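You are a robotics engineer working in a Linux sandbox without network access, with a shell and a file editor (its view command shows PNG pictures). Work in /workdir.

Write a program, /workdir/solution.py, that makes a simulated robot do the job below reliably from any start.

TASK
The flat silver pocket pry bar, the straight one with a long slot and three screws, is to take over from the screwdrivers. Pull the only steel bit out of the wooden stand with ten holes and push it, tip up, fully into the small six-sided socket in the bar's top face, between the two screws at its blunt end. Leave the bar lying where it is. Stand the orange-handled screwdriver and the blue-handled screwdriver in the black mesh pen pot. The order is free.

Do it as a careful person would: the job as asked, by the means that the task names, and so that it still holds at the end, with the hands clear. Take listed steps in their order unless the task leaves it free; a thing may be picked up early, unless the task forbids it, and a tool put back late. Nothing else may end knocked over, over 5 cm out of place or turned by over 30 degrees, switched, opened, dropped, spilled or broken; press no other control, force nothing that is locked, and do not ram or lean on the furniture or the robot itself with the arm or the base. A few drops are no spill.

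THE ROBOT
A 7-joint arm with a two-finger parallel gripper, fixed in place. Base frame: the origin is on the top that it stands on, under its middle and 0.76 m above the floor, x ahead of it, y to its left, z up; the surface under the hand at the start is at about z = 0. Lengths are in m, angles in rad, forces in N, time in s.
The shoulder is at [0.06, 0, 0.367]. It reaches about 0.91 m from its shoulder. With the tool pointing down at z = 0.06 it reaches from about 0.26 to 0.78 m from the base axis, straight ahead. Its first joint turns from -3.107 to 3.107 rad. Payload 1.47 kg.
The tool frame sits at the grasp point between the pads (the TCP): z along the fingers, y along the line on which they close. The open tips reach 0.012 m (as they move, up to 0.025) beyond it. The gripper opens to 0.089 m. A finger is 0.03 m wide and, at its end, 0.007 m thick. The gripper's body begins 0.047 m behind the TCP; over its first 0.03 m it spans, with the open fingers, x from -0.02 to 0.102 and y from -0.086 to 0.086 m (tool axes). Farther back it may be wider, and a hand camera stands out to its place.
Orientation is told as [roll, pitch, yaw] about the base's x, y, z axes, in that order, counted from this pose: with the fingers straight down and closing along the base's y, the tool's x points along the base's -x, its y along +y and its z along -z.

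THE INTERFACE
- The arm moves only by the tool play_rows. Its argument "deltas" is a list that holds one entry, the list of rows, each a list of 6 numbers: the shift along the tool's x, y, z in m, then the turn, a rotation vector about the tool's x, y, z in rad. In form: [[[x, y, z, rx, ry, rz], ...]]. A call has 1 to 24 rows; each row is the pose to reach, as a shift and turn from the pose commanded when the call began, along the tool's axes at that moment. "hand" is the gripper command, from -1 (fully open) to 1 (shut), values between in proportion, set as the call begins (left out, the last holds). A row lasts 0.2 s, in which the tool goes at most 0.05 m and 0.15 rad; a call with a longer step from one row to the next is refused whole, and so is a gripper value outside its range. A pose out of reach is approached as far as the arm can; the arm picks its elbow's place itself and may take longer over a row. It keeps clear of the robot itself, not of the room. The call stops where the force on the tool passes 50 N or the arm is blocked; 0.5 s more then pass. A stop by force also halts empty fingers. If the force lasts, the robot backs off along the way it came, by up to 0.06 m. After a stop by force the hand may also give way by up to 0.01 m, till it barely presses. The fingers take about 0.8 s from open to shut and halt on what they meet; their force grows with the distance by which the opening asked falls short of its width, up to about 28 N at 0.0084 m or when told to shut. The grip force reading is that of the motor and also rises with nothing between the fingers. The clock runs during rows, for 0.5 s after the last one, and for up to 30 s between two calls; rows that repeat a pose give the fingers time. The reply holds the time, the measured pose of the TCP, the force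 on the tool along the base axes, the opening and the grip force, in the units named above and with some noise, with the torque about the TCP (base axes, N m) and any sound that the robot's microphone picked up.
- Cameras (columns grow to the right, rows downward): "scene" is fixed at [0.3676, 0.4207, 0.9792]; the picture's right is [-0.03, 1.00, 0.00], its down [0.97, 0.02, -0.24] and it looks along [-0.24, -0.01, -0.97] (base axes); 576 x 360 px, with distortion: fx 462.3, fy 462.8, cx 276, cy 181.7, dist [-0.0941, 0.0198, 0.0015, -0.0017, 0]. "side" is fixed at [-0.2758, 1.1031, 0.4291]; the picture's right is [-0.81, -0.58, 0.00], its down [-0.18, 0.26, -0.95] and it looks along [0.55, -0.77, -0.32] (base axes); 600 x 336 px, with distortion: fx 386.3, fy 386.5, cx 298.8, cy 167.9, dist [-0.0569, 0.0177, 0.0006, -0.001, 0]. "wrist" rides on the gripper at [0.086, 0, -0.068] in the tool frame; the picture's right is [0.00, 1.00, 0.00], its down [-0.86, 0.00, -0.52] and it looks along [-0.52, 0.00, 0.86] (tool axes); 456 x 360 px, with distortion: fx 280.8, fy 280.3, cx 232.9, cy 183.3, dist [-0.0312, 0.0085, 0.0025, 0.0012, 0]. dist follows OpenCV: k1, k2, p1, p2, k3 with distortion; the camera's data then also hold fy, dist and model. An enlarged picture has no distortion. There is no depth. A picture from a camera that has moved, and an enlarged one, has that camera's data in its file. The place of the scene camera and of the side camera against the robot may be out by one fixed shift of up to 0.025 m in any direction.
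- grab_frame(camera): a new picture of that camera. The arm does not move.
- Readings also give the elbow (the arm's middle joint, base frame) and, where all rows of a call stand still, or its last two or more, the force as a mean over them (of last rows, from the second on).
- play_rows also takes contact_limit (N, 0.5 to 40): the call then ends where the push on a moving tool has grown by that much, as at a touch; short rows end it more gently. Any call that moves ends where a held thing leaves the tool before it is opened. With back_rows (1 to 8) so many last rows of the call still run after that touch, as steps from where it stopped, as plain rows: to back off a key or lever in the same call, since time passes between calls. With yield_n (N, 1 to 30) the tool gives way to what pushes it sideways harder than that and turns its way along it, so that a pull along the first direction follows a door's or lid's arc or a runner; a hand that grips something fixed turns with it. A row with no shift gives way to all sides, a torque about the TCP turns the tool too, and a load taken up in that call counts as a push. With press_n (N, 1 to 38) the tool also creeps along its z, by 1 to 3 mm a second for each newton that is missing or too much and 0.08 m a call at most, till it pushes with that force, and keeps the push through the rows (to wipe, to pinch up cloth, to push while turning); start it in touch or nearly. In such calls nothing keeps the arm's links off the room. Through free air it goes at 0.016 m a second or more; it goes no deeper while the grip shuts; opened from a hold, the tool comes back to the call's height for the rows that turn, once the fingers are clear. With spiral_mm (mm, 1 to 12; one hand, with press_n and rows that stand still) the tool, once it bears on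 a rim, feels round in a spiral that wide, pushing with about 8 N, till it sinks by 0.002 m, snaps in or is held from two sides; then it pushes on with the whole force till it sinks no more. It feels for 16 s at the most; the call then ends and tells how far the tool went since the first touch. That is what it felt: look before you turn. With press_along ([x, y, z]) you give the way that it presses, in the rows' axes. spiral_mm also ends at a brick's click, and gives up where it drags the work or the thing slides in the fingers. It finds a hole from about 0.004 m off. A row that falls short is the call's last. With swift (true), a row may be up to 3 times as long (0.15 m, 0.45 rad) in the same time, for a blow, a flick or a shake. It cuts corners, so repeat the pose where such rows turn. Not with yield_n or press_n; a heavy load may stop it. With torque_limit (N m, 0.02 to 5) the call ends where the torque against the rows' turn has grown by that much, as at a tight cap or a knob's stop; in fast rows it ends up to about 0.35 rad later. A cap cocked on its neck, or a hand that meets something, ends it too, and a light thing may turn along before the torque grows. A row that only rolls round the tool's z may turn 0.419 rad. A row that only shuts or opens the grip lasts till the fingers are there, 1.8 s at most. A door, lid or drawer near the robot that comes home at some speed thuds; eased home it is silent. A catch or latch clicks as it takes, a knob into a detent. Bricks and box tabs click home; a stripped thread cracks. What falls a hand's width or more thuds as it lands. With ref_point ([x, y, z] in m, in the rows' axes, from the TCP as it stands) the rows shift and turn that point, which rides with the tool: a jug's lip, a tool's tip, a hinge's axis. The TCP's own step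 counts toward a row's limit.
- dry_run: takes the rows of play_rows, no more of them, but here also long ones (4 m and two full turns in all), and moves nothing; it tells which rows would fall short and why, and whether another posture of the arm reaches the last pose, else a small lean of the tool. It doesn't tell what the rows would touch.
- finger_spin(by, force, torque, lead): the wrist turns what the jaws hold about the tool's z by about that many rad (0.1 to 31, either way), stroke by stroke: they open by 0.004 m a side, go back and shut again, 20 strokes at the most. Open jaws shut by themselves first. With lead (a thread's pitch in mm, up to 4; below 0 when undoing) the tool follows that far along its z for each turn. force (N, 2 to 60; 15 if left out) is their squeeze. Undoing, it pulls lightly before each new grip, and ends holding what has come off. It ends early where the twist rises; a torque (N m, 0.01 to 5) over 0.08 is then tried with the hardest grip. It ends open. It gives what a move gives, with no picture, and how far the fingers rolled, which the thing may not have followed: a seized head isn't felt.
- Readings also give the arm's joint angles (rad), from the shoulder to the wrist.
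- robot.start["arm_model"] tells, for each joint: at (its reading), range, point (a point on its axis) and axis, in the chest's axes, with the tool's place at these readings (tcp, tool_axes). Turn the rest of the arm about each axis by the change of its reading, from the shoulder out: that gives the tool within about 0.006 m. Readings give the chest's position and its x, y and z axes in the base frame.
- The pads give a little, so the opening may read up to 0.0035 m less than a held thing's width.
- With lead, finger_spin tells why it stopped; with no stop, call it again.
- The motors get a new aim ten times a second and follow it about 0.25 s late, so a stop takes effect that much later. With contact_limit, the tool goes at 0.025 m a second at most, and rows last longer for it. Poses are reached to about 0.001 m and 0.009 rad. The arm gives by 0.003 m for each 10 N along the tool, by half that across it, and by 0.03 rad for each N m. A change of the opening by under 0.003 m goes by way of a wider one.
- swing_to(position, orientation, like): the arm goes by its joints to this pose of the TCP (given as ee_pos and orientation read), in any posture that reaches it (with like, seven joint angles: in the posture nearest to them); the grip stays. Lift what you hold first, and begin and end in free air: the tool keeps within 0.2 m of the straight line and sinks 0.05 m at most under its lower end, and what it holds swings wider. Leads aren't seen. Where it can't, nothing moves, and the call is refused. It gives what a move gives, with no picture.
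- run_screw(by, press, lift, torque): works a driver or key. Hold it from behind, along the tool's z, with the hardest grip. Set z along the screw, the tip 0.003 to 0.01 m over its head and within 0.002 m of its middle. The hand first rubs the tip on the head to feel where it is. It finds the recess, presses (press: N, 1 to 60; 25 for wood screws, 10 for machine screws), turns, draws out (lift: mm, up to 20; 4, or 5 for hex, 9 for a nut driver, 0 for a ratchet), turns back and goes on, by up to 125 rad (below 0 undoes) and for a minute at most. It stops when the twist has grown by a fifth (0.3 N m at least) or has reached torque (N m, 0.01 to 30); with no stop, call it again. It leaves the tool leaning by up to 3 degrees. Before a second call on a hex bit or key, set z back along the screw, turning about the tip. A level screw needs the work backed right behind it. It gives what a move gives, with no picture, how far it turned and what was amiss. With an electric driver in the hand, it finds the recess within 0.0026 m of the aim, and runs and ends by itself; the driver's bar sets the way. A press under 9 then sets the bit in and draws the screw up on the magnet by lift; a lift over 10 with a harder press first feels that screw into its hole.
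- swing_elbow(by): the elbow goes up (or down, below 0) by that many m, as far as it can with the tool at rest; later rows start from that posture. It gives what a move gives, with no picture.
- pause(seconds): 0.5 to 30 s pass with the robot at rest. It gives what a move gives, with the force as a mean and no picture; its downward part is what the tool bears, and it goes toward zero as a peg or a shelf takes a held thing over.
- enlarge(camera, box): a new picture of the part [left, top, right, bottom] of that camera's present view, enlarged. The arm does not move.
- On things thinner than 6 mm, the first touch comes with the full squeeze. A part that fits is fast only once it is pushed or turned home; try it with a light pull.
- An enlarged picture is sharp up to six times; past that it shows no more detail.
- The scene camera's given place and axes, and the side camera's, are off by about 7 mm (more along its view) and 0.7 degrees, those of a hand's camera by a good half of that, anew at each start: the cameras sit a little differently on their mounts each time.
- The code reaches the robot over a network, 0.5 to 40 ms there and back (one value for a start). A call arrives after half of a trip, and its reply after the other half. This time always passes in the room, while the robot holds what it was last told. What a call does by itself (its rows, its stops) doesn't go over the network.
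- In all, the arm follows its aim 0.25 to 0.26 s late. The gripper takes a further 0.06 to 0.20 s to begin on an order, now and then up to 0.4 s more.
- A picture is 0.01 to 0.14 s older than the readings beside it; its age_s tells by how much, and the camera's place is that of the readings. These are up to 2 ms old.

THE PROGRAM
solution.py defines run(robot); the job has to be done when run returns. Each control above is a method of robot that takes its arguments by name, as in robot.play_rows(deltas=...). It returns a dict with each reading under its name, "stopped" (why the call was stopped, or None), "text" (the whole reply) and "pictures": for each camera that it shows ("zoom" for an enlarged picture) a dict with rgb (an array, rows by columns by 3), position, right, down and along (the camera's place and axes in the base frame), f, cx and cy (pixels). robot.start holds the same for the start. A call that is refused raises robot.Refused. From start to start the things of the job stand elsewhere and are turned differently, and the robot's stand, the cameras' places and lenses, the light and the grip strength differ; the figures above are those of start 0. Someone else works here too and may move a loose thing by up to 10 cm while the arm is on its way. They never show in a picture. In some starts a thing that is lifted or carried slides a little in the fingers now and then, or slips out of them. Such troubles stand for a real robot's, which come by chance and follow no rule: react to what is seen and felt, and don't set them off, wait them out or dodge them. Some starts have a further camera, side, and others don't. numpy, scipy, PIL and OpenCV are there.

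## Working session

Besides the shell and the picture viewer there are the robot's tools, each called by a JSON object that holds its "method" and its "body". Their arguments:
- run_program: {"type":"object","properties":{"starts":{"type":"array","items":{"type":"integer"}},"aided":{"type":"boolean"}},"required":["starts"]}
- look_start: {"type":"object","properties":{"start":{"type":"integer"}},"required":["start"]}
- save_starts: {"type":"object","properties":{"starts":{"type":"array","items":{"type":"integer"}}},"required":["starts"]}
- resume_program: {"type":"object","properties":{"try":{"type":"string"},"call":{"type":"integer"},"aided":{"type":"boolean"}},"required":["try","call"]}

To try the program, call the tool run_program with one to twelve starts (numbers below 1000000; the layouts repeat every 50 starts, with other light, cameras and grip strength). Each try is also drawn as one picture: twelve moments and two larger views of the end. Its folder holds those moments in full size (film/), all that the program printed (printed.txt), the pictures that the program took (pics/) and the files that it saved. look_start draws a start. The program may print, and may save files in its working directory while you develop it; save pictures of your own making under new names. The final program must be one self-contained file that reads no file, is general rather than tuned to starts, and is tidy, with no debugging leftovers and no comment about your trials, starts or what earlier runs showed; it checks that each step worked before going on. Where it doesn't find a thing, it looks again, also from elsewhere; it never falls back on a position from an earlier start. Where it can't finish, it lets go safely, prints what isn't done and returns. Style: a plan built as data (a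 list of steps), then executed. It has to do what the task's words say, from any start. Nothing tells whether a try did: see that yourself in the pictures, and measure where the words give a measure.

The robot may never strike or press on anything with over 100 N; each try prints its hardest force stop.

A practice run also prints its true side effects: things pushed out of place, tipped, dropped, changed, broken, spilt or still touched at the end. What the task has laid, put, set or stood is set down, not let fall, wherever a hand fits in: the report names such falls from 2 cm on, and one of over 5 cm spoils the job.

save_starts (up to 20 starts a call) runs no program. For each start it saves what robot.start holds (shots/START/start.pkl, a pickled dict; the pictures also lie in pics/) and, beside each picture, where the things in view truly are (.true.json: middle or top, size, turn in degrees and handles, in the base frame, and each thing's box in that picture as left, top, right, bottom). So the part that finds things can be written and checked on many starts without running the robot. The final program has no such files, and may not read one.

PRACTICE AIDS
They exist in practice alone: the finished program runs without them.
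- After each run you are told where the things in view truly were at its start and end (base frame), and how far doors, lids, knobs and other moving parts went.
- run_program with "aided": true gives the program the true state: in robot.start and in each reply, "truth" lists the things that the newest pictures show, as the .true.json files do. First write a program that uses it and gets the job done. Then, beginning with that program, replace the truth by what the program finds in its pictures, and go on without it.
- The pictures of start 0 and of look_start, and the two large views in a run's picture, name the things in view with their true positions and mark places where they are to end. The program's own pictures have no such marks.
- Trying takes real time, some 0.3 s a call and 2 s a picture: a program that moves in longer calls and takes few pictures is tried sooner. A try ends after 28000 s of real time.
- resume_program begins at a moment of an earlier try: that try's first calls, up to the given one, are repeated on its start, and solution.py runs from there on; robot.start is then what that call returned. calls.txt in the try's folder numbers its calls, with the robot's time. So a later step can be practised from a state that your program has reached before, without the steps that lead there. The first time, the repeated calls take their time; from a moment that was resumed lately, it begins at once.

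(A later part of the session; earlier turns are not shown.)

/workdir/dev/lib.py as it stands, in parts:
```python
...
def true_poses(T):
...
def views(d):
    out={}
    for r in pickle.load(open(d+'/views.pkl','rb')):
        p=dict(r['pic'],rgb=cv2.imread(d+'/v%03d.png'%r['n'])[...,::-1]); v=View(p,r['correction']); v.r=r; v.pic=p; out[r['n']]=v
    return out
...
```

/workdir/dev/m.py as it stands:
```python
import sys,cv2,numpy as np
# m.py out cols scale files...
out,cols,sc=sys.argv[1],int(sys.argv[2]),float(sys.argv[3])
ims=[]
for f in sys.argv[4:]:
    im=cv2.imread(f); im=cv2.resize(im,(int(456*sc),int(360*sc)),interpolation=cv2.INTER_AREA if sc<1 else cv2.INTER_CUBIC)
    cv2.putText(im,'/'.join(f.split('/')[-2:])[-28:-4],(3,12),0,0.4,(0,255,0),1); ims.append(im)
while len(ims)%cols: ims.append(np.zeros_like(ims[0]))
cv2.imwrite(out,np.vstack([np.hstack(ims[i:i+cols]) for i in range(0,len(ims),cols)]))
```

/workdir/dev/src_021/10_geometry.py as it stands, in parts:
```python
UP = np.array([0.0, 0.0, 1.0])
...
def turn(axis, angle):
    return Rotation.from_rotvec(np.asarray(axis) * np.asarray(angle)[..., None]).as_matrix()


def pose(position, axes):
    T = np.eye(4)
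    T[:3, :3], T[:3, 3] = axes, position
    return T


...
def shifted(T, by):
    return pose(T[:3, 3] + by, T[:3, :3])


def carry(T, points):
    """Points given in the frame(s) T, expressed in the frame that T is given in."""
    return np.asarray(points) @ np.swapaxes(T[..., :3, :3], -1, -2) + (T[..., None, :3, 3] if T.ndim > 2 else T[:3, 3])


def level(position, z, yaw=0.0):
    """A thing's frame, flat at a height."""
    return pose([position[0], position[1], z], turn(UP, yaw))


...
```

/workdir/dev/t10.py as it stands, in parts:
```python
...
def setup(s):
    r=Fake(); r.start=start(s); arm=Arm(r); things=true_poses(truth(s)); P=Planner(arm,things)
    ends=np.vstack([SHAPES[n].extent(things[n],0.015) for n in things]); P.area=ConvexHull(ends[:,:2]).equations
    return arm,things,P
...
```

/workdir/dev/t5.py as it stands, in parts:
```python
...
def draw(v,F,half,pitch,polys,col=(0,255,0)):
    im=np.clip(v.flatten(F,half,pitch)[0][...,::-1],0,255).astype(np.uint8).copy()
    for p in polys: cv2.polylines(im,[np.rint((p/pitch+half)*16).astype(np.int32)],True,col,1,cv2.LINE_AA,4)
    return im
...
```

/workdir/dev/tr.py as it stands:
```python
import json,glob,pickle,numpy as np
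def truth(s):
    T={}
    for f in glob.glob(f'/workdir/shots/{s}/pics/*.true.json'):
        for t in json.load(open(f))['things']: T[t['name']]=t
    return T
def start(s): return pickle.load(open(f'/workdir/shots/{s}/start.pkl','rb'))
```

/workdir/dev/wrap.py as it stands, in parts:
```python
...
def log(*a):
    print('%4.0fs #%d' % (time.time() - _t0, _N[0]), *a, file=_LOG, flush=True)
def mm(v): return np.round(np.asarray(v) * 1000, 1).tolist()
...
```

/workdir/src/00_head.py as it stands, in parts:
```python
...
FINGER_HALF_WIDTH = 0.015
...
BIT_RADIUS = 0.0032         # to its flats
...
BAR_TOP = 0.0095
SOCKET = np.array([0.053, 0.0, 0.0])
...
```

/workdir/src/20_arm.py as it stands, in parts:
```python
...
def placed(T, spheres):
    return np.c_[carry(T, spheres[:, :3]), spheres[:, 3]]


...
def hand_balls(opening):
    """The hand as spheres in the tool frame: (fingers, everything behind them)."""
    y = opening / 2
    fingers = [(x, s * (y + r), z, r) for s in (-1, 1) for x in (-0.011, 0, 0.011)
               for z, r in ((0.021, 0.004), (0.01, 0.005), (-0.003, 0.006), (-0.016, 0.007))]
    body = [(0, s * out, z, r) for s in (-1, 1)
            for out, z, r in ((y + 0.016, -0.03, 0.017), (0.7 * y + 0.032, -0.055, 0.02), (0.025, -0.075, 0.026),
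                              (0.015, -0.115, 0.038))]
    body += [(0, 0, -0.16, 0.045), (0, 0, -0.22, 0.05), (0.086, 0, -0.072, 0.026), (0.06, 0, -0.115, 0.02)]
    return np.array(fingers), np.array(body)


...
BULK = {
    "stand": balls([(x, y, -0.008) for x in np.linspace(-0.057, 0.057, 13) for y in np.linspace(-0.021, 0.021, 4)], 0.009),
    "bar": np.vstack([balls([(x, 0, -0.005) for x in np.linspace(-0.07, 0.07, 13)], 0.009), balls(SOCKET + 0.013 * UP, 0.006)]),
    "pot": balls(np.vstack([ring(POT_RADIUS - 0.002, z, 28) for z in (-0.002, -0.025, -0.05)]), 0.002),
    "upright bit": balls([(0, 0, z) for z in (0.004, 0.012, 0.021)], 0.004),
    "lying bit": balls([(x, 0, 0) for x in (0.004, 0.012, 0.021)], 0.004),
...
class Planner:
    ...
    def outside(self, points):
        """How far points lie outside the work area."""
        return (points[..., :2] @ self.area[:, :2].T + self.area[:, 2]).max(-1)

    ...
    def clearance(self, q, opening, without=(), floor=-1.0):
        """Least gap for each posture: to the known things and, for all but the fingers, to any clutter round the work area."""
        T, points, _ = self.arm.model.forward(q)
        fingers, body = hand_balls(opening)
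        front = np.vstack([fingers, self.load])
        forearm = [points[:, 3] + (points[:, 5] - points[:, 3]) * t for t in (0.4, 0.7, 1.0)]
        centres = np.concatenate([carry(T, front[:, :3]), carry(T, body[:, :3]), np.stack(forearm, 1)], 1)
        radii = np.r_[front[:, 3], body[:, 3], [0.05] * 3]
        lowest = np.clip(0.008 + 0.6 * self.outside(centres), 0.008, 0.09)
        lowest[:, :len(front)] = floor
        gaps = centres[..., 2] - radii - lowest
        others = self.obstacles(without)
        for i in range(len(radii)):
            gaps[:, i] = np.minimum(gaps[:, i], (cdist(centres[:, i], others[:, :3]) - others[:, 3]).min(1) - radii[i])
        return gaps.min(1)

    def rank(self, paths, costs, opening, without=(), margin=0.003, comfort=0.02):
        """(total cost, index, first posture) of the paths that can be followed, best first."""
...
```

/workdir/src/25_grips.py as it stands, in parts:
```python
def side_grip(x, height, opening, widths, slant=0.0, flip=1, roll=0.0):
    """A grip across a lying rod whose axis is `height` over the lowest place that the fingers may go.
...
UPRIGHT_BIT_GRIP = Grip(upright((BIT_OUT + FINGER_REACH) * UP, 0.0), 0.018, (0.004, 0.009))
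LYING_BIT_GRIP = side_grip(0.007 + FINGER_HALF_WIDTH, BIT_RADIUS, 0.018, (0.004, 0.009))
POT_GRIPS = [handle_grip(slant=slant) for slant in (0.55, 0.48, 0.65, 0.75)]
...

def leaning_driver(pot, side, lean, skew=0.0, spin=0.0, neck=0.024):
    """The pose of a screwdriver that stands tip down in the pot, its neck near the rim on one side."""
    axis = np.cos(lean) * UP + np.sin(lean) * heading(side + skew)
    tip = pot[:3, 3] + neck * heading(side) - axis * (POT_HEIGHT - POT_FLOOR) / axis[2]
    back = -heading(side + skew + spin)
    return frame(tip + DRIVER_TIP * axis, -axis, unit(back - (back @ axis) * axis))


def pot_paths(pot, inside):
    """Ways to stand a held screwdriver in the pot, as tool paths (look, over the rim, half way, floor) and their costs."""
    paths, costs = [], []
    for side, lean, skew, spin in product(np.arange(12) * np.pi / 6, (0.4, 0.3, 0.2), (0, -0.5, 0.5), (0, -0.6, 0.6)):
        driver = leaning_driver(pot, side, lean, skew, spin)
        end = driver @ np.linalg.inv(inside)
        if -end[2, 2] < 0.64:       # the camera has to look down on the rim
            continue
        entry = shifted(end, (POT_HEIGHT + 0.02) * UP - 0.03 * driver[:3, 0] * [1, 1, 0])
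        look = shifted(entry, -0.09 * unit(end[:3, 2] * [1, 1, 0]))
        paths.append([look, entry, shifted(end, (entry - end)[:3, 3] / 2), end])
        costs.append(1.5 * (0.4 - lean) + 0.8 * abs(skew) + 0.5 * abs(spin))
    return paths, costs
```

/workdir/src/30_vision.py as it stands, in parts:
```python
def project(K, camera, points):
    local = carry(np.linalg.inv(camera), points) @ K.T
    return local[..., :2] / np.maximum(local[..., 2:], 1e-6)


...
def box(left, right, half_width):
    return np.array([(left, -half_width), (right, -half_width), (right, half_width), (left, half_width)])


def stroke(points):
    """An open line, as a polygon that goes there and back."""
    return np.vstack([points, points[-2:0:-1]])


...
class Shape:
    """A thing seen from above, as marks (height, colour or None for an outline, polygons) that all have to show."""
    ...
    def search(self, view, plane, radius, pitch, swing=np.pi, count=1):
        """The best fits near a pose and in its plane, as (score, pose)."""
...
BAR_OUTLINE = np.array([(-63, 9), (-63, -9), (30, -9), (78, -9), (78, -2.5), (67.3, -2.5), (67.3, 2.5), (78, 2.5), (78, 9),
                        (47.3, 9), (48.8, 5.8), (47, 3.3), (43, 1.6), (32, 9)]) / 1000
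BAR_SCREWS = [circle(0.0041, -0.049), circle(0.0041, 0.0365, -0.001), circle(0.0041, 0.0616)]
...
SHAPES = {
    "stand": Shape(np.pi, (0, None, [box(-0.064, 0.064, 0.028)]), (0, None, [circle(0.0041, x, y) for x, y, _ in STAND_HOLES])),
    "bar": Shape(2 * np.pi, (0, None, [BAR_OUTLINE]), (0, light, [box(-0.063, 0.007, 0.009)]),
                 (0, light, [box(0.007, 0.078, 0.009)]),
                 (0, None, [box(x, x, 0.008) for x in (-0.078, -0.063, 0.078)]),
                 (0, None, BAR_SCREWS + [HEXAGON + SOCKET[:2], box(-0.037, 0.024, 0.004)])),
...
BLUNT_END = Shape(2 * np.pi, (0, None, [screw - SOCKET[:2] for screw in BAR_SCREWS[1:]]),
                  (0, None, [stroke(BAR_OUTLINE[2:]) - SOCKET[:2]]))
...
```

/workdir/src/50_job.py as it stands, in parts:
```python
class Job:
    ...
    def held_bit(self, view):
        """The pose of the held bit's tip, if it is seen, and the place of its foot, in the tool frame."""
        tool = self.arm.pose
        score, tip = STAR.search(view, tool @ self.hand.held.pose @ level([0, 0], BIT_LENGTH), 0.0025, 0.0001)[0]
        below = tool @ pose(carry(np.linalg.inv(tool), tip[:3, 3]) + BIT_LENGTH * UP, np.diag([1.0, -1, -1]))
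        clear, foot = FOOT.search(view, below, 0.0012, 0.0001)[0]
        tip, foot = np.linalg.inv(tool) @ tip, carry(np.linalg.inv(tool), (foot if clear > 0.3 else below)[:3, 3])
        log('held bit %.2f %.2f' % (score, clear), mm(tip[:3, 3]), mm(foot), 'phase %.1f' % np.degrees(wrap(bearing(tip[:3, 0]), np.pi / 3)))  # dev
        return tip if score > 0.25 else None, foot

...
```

View /workdir/dev/v.png

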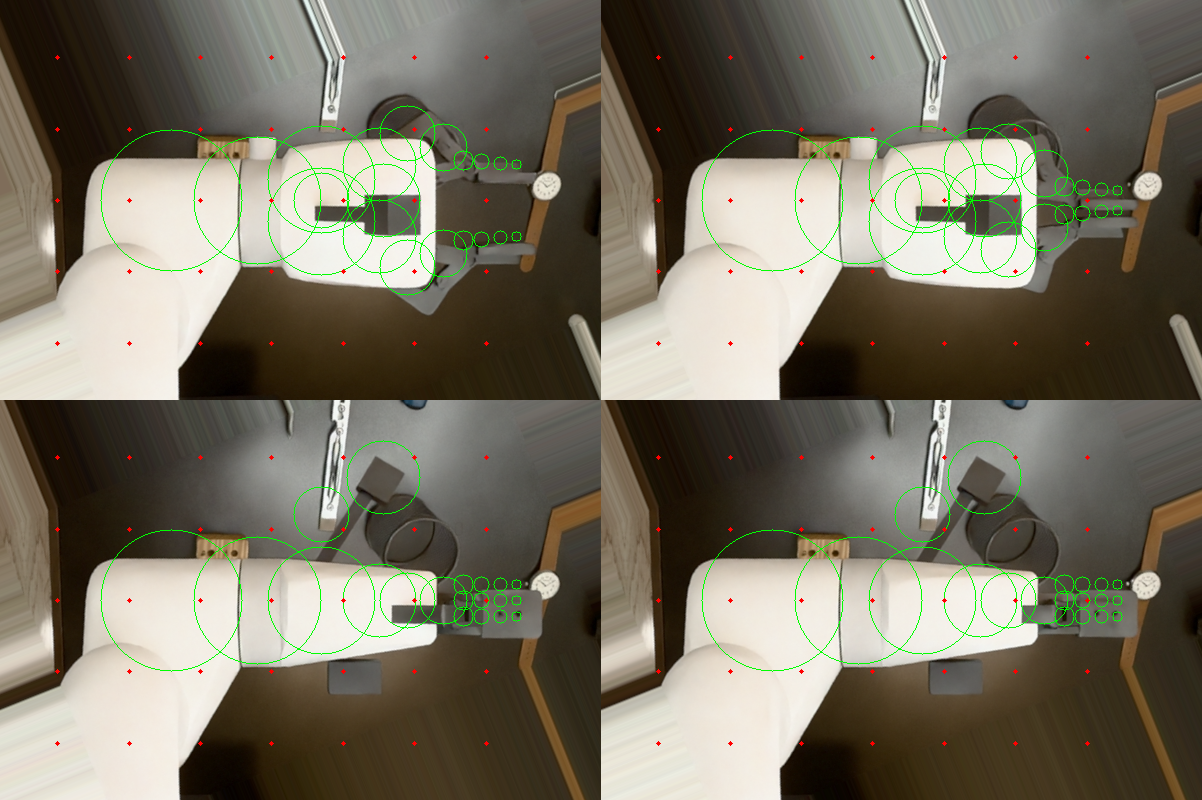

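```bash
cd /workdir; python - <<'E'
def sub(f,a,b):
    s=open(f).read(); assert s.count(a)>=1,(f,a); open(f,'w').write(s.replace(a,b,1))
f='src/20_arm.py'
s=open(f).read(); i=s.index('    body = [(0, s * out'); j=s.index('    return np.array(fingers)')
s=s[:i]+'''    links = [(0, s * out, z, r) for s in (-1, 1) for out, z, r in ((y + 0.014, -0.028, 0.016), (0.7 * y + 0.038, -0.055, 0.019))]
    palm = [(x, s * out, z, r) for s in (-1, 1) for x, out, z, r in (
        (0, 0.009, -0.066, 0.025), (0, 0.03, -0.068, 0.026), (0, 0.024, -0.1, 0.032), (0, 0.016, -0.135, 0.039),
        (0, 0.045, -0.168, 0.014), (-0.047, 0.011, -0.091, 0.012), (-0.047, 0.011, -0.112, 0.012))]
    wrist = [(0, 0, -0.175, 0.042), (0, 0, -0.215, 0.042), (0, 0, -0.26, 0.045), (0.092, 0, -0.081, 0.023), (0.06, 0, -0.108, 0.014)]
'''+s[j:].replace('np.array(body)','np.array(links + palm + wrist)',1)
open(f,'w').write(s)
sub(f,'[0.05] * 3]','[0.055] * 3]')
sub(f,'np.clip(0.008 + 0.6 * self.outside(centres), 0.008, 0.09)','np.clip(0.006 + 0.6 * self.outside(centres), 0.0, 0.09)')
f='src/25_grips.py'
sub(f,'side_grip(0.007 + FINGER_HALF_WIDTH','side_grip(0.008 + FINGER_HALF_WIDTH')
sub(f,'''def leaning_driver''','''def bit_stances(stand):
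    """Poses in which a bit that was picked up lying stands on the stand's top, between the holes, and their costs.

    The hand is then nearly level. The bit leans away from it, to keep the hand off the table, by less than would topple it.
    """
    poses, costs = [], []
    spots = carry(stand, [(x, y, 0) for x in (-0.036, -0.012, 0.012, 0.036) for y in (-0.02, 0, 0.02)] + [(-0.057, 0, 0), (0.057, 0, 0)])
    for spot, angle, lean in product(spots, np.arange(36) * np.pi / 18, (0.2, 0.23)):
        axes = turn(UP, angle) @ turn([0, 1, 0], lean - np.pi / 2)
        poses.append(pose(spot + BIT_RADIUS * np.sin(lean) * UP, axes))
        costs.append(10 * (lean - 0.2) + 10 * np.linalg.norm(spot - stand[:3, 3]))
    return poses, costs


def leaning_driver''')
sub(f,'-0.09 * unit','-0.125 * unit')
E
cat > dev/t15.py <<'E'
from t10 import *
for s in map(int,sys.argv[1:]):
    arm,things,P=setup(s); out='%2d'%s; t0=time.time(); inside=np.linalg.inv(LYING_BIT_GRIP.pose); P.load=placed(inside,BULK['lying bit'])
    for k in range(2):
        poses,costs=bit_stances(things['stand'])
        paths=[[shifted(T@LYING_BIT_GRIP.pose,h*UP) for h in (0.045,0.02,0)] for T in poses]
        P.load=P.load[:0]
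        R=P.rank(paths,costs,0.018,margin=0.001,comfort=0.008)
        out+=' | %d/%d'%(len(R),len(paths))
        if R: out+=' c=%.2f/%.2f q=%s'%(R[0][0],costs[R[0][1]],np.round(R[0][2],1))
        things.pop('orange',0); things.pop('blue',0)
    print(out,'%.0fs'%(time.time()-t0),flush=True)
E
cd dev; python t15.py $(seq 0 17) > o1.txt & python t15.py $(seq 18 34) > o2.txt; wait; cat o1.txt o2.txt | cut -c1-90
```

```text
 0 | 54/1008 c=0.84/0.53 q=[ 1.   1.2  0.1  1.3  0.5  1.8 -2.7] | 54/1008 c=0.84/0.53 q=[ 
 1 | 118/1008 c=1.00/0.42 q=[ 1.7  1.1 -0.2  1.5 -0.6  1.7  2.7] | 144/1008 c=1.00/0.42 q=
 2 | 13/1008 c=1.04/0.53 q=[ 0.8  0.9  0.3  1.9  1.   1.3 -2.7] | 13/1008 c=1.04/0.53 q=[ 
 3 | 154/1008 c=0.83/0.42 q=[ 0.8  0.9  0.2  1.9  0.7  1.5 -2.8] | 154/1008 c=0.83/0.42 q=
 4 | 40/1008 c=0.90/0.42 q=[ 0.7  0.9  0.2  1.9  0.9  1.4 -2.7] | 75/1008 c=0.90/0.42 q=[ 
 5 | 103/1008 c=1.07/0.42 q=[ 1.7  1.1 -0.5  1.6 -1.3  0.9  2.6] | 106/1008 c=1.07/0.42 q=
 6 | 157/1008 c=0.91/0.42 q=[-0.1  1.1  0.2  1.4  0.6  1.7 -2.7] | 158/1008 c=0.91/0.42 q=
 7 | 149/1008 c=0.77/0.42 q=[ 0.9  0.9  0.2  1.8  0.8  1.5 -2.7] | 149/1008 c=0.77/0.42 q=
 8 | 161/1008 c=0.91/0.42 q=[ 0.9  0.9  0.2  2.   0.7  1.5 -2.8] | 161/1008 c=0.91/0.42 q=
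 9 | 75/1008 c=0.91/0.42 q=[ 0.5  1.   0.1  1.6  0.4  1.8 -2.9] | 75/1008 c=0.91/0.42 q=[ 
10 | 51/1008 c=0.78/0.53 q=[ 1.1  1.2  0.2  1.3  0.6  1.8 -2.6] | 51/1008 c=0.78/0.53 q=[ 
11 | 152/1008 c=0.72/0.42 q=[ 1.   1.   0.2  1.6  0.8  1.5 -2.6] | 152/1008 c=0.72/0.42 q=
12 | 47/1008 c=0.73/0.42 q=[ 0.5  1.   0.2  1.7  0.7  1.6 -2.7] | 57/1008 c=0.73/0.42 q=[ 
13 | 165/1008 c=0.71/0.42 q=[ 0.8  1.   0.2  1.6  0.7  1.6 -2.7] | 165/1008 c=0.71/0.42 q=
14 | 161/1008 c=0.88/0.42 q=[ 0.2  0.9  0.2  1.9  0.7  1.5 -2.8] | 161/1008 c=0.88/0.42 q=
15 | 111/1008 c=0.89/0.53 q=[ 0.3  1.   0.1  1.6  0.5  1.7 -2.8] | 111/1008 c=0.89/0.53 q=
16 | 127/1008 c=0.75/0.42 q=[ 0.9  1.   0.2  1.8  0.7  1.5 -2.7] | 127/1008 c=0.75/0.42 q=
17 | 109/1008 c=0.80/0.53 q=[ 1.2  1.1  0.2  1.4  0.6  1.8 -2.7] | 109/1008 c=0.80/0.53 q=
18 | 53/1008 c=0.73/0.42 q=[ 0.9  1.1  0.2  1.5  0.7  1.6 -2.6] | 53/1008 c=0.73/0.42 q=[ 
19 | 104/1008 c=0.83/0.53 q=[ 1.1  1.1  0.2  1.5  0.6  1.7 -2.7] | 104/1008 c=0.83/0.53 q=
20 | 128/1008 c=0.79/0.42 q=[ 0.2  1.   0.2  1.7  0.8  1.5 -2.7] | 128/1008 c=0.79/0.42 q=
21 | 174/1008 c=0.83/0.42 q=[ 0.9  0.9  0.2  1.8  0.8  1.5 -2.7] | 174/1008 c=0.83/0.42 q=
22 | 155/1008 c=0.91/0.42 q=[ 1.3  1.   0.1  1.6  0.4  1.8 -2.8] | 155/1008 c=0.91/0.42 q=
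23 | 75/1008 c=0.70/0.42 q=[ 0.8  1.2  0.2  1.3  0.7  1.7 -2.6] | 75/1008 c=0.70/0.42 q=[ 
24 | 79/1008 c=1.10/0.53 q=[ 0.2  1.1  0.5  1.7  1.4  0.9 -2.7] | 79/1008 c=1.10/0.53 q=[ 
25 | 143/1008 c=0.78/0.42 q=[ 1.   0.9  0.2  1.8  0.8  1.5 -2.7] | 143/1008 c=0.78/0.42 q=
26 | 69/1008 c=1.00/0.53 q=[ 1.1  1.1  0.1  1.5  0.4  1.9 -2.8] | 69/1008 c=1.00/0.53 q=[ 
27 | 213/1008 c=0.78/0.42 q=[ 0.7  1.1  0.1  1.4  0.5  1.8 -2.7] | 213/1008 c=0.78/0.42 q=
28 | 42/1008 c=0.83/0.53 q=[ 1.2  1.2  0.2  1.3  0.5  1.8 -2.7] | 42/1008 c=0.83/0.53 q=[ 
29 | 116/1008 c=0.70/0.42 q=[ 0.9  1.1  0.2  1.5  0.7  1.6 -2.6] | 116/1008 c=0.70/0.42 q=
30 | 116/1008 c=0.69/0.42 q=[ 1.   1.   0.2  1.6  0.8  1.5 -2.6] | 116/1008 c=0.69/0.42 q=
31 | 16/1008 c=1.18/0.53 q=[ 1.2  1.3  0.1  1.   0.4  2.  -2.7] | 16/1008 c=1.18/0.53 q=[ 
32 | 118/1008 c=0.91/0.42 q=[ 0.5  1.   0.1  1.6  0.4  1.8 -2.9] | 118/1008 c=0.91/0.42 q=
33 | 56/1008 c=0.88/0.53 q=[ 1.   1.1  0.1  1.4  0.5  1.8 -2.7] | 56/1008 c=0.88/0.53 q=[ 
34 | 57/1008 c=1.12/0.42 q=[-0.1  1.8 -1.2  2.  -0.1 -0.1  2.1] | 60/1008 c=1.12/0.42 q=[-
```

```bash
cd /workdir; grep -n "S bar" runs/022_start8/log.txt | sed -n '8,26p' | cut -c1-150; R=runs/022_start; python dev/m.py dev/v.png 4 0.8 ${R}8/v0{23,24,69,70,71,72,84,85}.png
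```

```text
100: 129s #23 S bar wrist 23 r=0.04 p=0.0015 | 0.59 [156.3, 501.6, 9.5] 87.2 err [-0.7, 0.6]
101: 131s #24 S bar wrist 24 r=0.018 p=0.001 | 0.67 [156.3, 501.6, 9.5] 87.0 err [-0.7, 0.6]
102: 131s #24 S bar wrist 24 r=0.018 p=0.001 | 0.57 [156.3, 502.9, 9.5] -93.0 err [-0.7, 1.9]
116: 143s #28 S bar wrist 28 r=0.04 p=0.0015 | 0.52 [156.1, 504.4, 9.5] 86.8 err [-0.9, 3.4]
167: 200s #40 S bar wrist 40 r=0.04 p=0.0015 | 0.43 [157.9, 498.0, 9.5] 87.3 err [0.9, -3.0]
168: 201s #40 S bar wrist 40 r=0.13 p=0.002 | 0.45 [158.2, 498.4, 9.5] 87.3 err [1.2, -2.6] | 0.20 [280.3, 487.7, 9.5] -107.3 err [123.3, -13.3]
169: 203s #41 S bar wrist 41 r=0.018 p=0.001 | 0.51 [157.3, 500.8, 9.5] 87.3 err [0.3, -0.2]
170: 203s #41 S bar wrist 41 r=0.018 p=0.001 | 0.44 [157.2, 497.4, 9.5] -92.7 err [0.2, -3.6]
176: 209s #43 S bar wrist 43 r=0.04 p=0.0015 | 0.49 [157.5, 502.5, 9.5] 87.3 err [0.5, 1.5]
200: 229s #48 S bar wrist 48 r=0.04 p=0.0015 | 0.57 [157.3, 500.9, 9.5] 87.5 err [0.3, -0.1]
218: 250s #51 S bar wrist 51 r=0.04 p=0.0015 | 0.54 [156.8, 501.5, 9.5] 87.3 err [-0.2, 0.5]
266: 307s #63 S bar wrist 63 r=0.04 p=0.0015 | 0.44 [158.2, 499.1, 9.5] 87.3 err [1.2, -1.9]
267: 308s #63 S bar wrist 63 r=0.13 p=0.002 | 0.41 [158.6, 498.7, 9.5] 87.0 err [1.6, -2.3] | 0.19 [248.9, 468.9, 9.5] -43.1 err [91.9, -32.1]
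268: 310s #64 S bar wrist 64 r=0.018 p=0.001 | 0.52 [157.5, 501.1, 9.5] 87.1 err [0.5, 0.1]
269: 310s #64 S bar wrist 64 r=0.018 p=0.001 | 0.45 [158.4, 516.0, 9.5] -93.2 err [1.4, 15.0]
293: 335s #70 S bar scene 70 r=0.44 p=0.002 | 0.40 [513.7, 369.1, 9.5] -89.4 err [356.7, -131.9] | 0.37 [-133.7, 239.4, 9.5] 89.9 err [-290.7, -261.6]
294: 339s #71 S bar scene 71 r=0.018 p=0.001 | 0.40 [509.5, 371.8, 9.5] -84.5 err [352.5, -129.2]
295: 339s #71 S bar scene 71 r=0.018 p=0.001 | 0.39 [515.7, 356.9, 9.5] 93.5 err [358.7, -144.1]
296: 341s #72 S bar scene 72 r=0.018 p=0.001 | 0.39 [-138.7, 244.0, 9.5] 90.0 err [-295.7, -257.0]
```

View /workdir/dev/v.png

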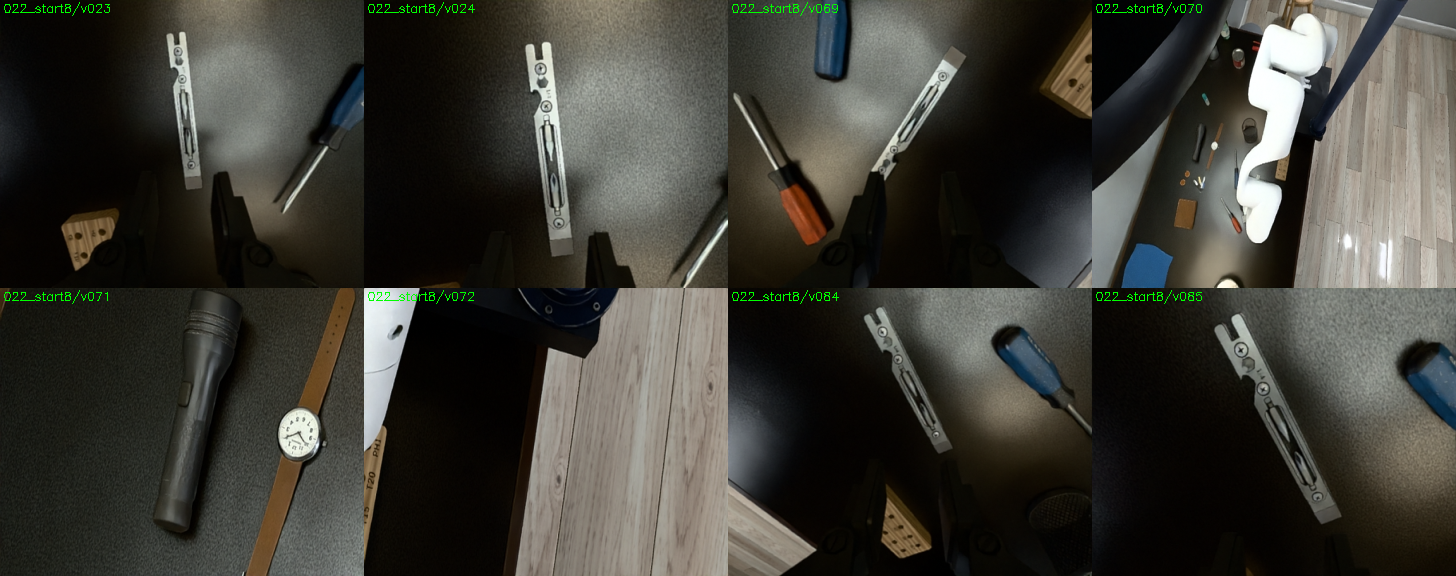

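```bash
cd /workdir/dev; cat > t16.py <<'E'
from t5 import *
ims=[]
for d,n in (('022_start8',24),('021_start1',17),('022_start8',85),('022_start8',83)):
    v=views('../runs/'+d)[n]; T=true_poses({t['name']:t for t in v.r['truth']})['bar'] if n!=83 else level([0.1487,0.4905],BAR_TOP,np.radians(86.8))
    s,G=BLUNT_END.search(v,T@pose(SOCKET,np.eye(3)),0.005,0.0003,0.04)[0]; B=G@pose(-SOCKET,np.eye(3)); print(s,mm((np.linalg.inv(T)@B)[:2,3]))
    ims+= [draw(v,B,700,0.00012,[])[590:810] ] if n==24 else []
    ims.append(draw(v,B,700,0.00012,[p for m in SHAPES['bar'].marks if not m[1] for p in m[2]])[590:810])
cv2.imwrite('v.png',np.vstack(ims))
E
python t16.py
```

```text
0.715762197971344 [-0.8, 0.2]
0.7257729172706604 [-0.3, -0.0]
0.5746563673019409 [-0.8, -1.5]
0.7406036257743835 [-0.2, 0.2]
```

View /workdir/dev/v.png

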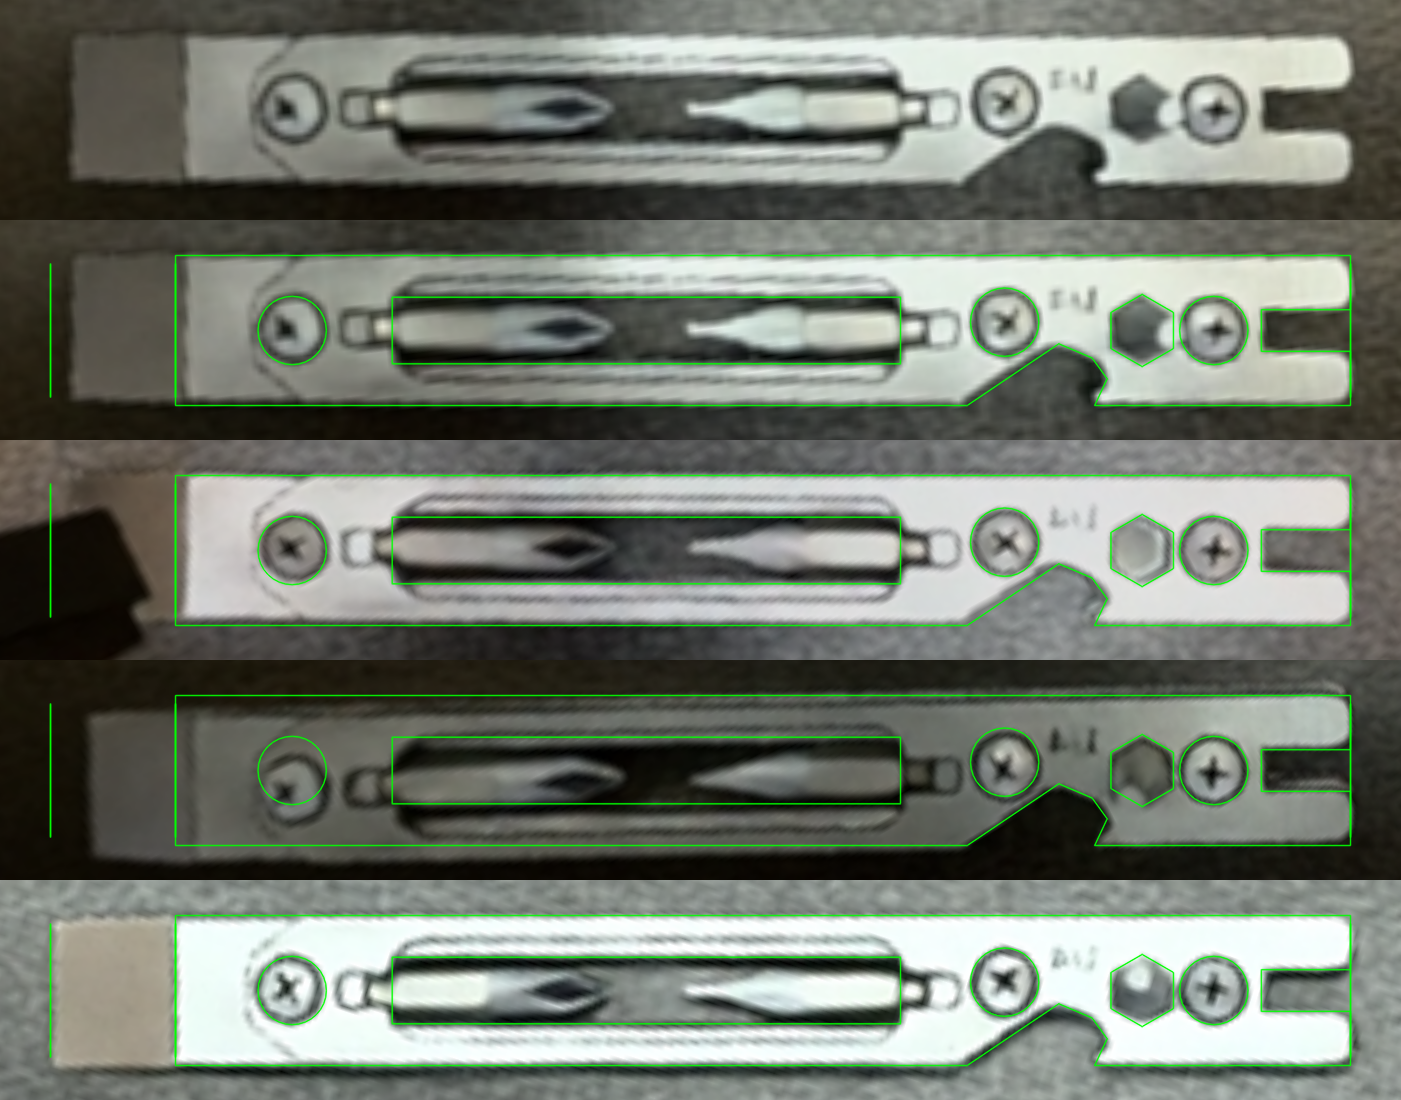

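```bash
cd /workdir/dev; cat > t17.py <<'E'
from lib import *
cv2.setNumThreads(1)
res=[]
for d in sorted(glob.glob('../runs/0[12]*'))[int(sys.argv[1])::2]:
    if not os.path.exists(d+'/views.pkl') or not os.path.exists(d+'/log.txt'): continue
    L=[l for l in open(d+'/log.txt') if ' S bar ' in l and 'r=0.018' in l and 'err' in l]
    if not L: continue
    V=views(d); seen=set()
    for l in L:
        w=l.replace('[',' ').replace(']',' ').replace(',',' ').split(); n=int(w[5])
        if n in seen or n not in V: continue
        seen.add(n); k=w.index('|'); F=level([float(w[k+2])/1000,float(w[k+3])/1000],BAR_TOP,np.radians(float(w[k+5]))); err=np.hypot(float(w[k+7]),float(w[k+8]))
        t0=time.time(); sc=[BLUNT_END.search(V[n],F@level([0,0],0,y)@pose(SOCKET,np.eye(3)),0.02,0.0005,0.04)[0][0] for y in (0,np.pi)]
        print(w[4],'T' if err<45 else 'F','%.2f %.2f'%(max(sc),min(sc)),w[k+1],d[-11:],n,'%.2f'%(time.time()-t0))
E
python t17.py 0 > o1.txt & python t17.py 1 > o2.txt; wait; cat o1.txt o2.txt > o3.txt; grep -c " T " o3.txt; grep " T " o3.txt | sort -k3 | head -6; echo; grep " T " o3.txt | sort -k4 | tail -3; echo; grep -c " F " o3.txt; grep " F " o3.txt | sort -k3 | tail -4
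```

```text
82
wrist T 0.21 0.18 0.20 /014_start6 81 0.24
scene T 0.23 0.15 0.27 /014_start9 51 0.23
wrist T 0.34 0.11 0.42 /010_start6 24 0.25
wrist T 0.43 0.35 0.52 /022_start8 64 0.25
wrist T 0.46 0.26 0.30 /014_start9 69 0.25
wrist T 0.46 0.35 0.51 /022_start8 41 0.25

scene T 0.71 0.45 0.79 /010_start5 3 0.25
scene T 0.76 0.46 0.59 /012_start4 3 0.24
scene T 0.80 0.46 0.71 022_start11 3 0.26

119
scene F 0.48 0.19 0.34 /014_start9 39 0.26
scene F 0.48 0.44 0.43 /014_start9 73 0.24
wrist F 0.48 0.46 0.40 /014_start9 33 0.24
wrist F 0.50 0.19 0.35 /022_start8 77 0.26
```

```bash
cd /workdir/dev; python - <<'E'
s=open('t17.py').read()
s=s.replace("res=[]","""D=Shape(2*np.pi,*[(0,None,[p]) for p in BAR_SCREWS+[stroke(BAR_OUTLINE[-5:]),stroke(BAR_OUTLINE[3:9]),box(-0.037,0.024,0.004)]])""")
s=s.replace("BLUNT_END.search(V[n],F@level([0,0],0,y)@pose(SOCKET,np.eye(3)),0.02,0.0005,0.04)","D.search(V[n],F@level([0,0],0,y),0.018,0.0006,0.03)")
open('t17.py','w').write(s)
E
python t17.py 0 > o1.txt & python t17.py 1 > o2.txt; wait; cat o1.txt o2.txt > o3.txt; grep -c " T " o3.txt; grep " T " o3.txt | sort -k3 | head -8; echo; grep " T " o3.txt | sort -k4 | tail -3; echo; grep -c " F " o3.txt; grep " F " o3.txt | sort -k3 | tail -4
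```

```text
82
wrist T 0.11 0.07 0.42 /010_start6 24 1.75
wrist T 0.14 0.13 0.20 /014_start6 81 1.75
scene T 0.14 0.14 0.27 /014_start9 51 1.74
wrist T 0.30 0.14 0.30 /014_start9 69 1.77
wrist T 0.37 0.23 0.38 010_start20 8 1.83
wrist T 0.40 0.21 0.49 022_start11 61 1.73
wrist T 0.42 0.20 0.52 /022_start8 64 1.62
wrist T 0.44 0.22 0.51 /022_start8 41 1.71

scene T 0.65 0.29 0.73 /014_start0 3 1.76
scene T 0.62 0.29 0.74 /010_start0 3 1.80
wrist T 0.74 0.31 0.64 /022_start1 19 1.72

119
scene F 0.33 0.27 0.43 /014_start9 73 1.81
scene F 0.35 0.16 0.34 /014_start9 39 1.85
wrist F 0.35 0.30 0.40 /014_start9 33 1.68
wrist F 0.36 0.14 0.35 /022_start8 77 1.73
```

```bash
cd /workdir/dev; cat > t18.py <<'E'
from t5 import *
ims=[]
for d,p,a in (('022_start7',(-0.025,0.409),73),('022_start11',(0.076,0.58),7),('014_start0',(0.076,0.552),0)):
    c=[]
    for n,v in views('../runs/'+d).items():
        if n<24: continue
        F=level(p,0.0032,np.radians(a)); uv=project(v.K,v.camera,F[:3,3]); dist=np.linalg.norm(F[:3,3]-v.camera[:3,3])
        if (uv>10).all() and (uv<v.size-10).all() and carry(np.linalg.inv(v.camera),F[:3,3])[2]>0: c.append((dist/v.K[0,0],n,v,F))
    for res,n,v,F in sorted(c,key=lambda x:x[0])[:7]:
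        im=draw(v,F,100,0.0003,[]); im=((im/255)**0.7*255).astype(np.uint8); cv2.putText(im,'%s %d %.2f'%(d[-3:],n,res*1000),(2,12),0,0.45,(0,255,0),1); ims.append(im)
while len(ims)%7: ims.append(ims[0]*0)
cv2.imwrite('v.png',np.vstack([np.hstack(ims[i:i+7]) for i in range(0,len(ims),7)]))
E
python t18.py
```

```text
(no output)
```

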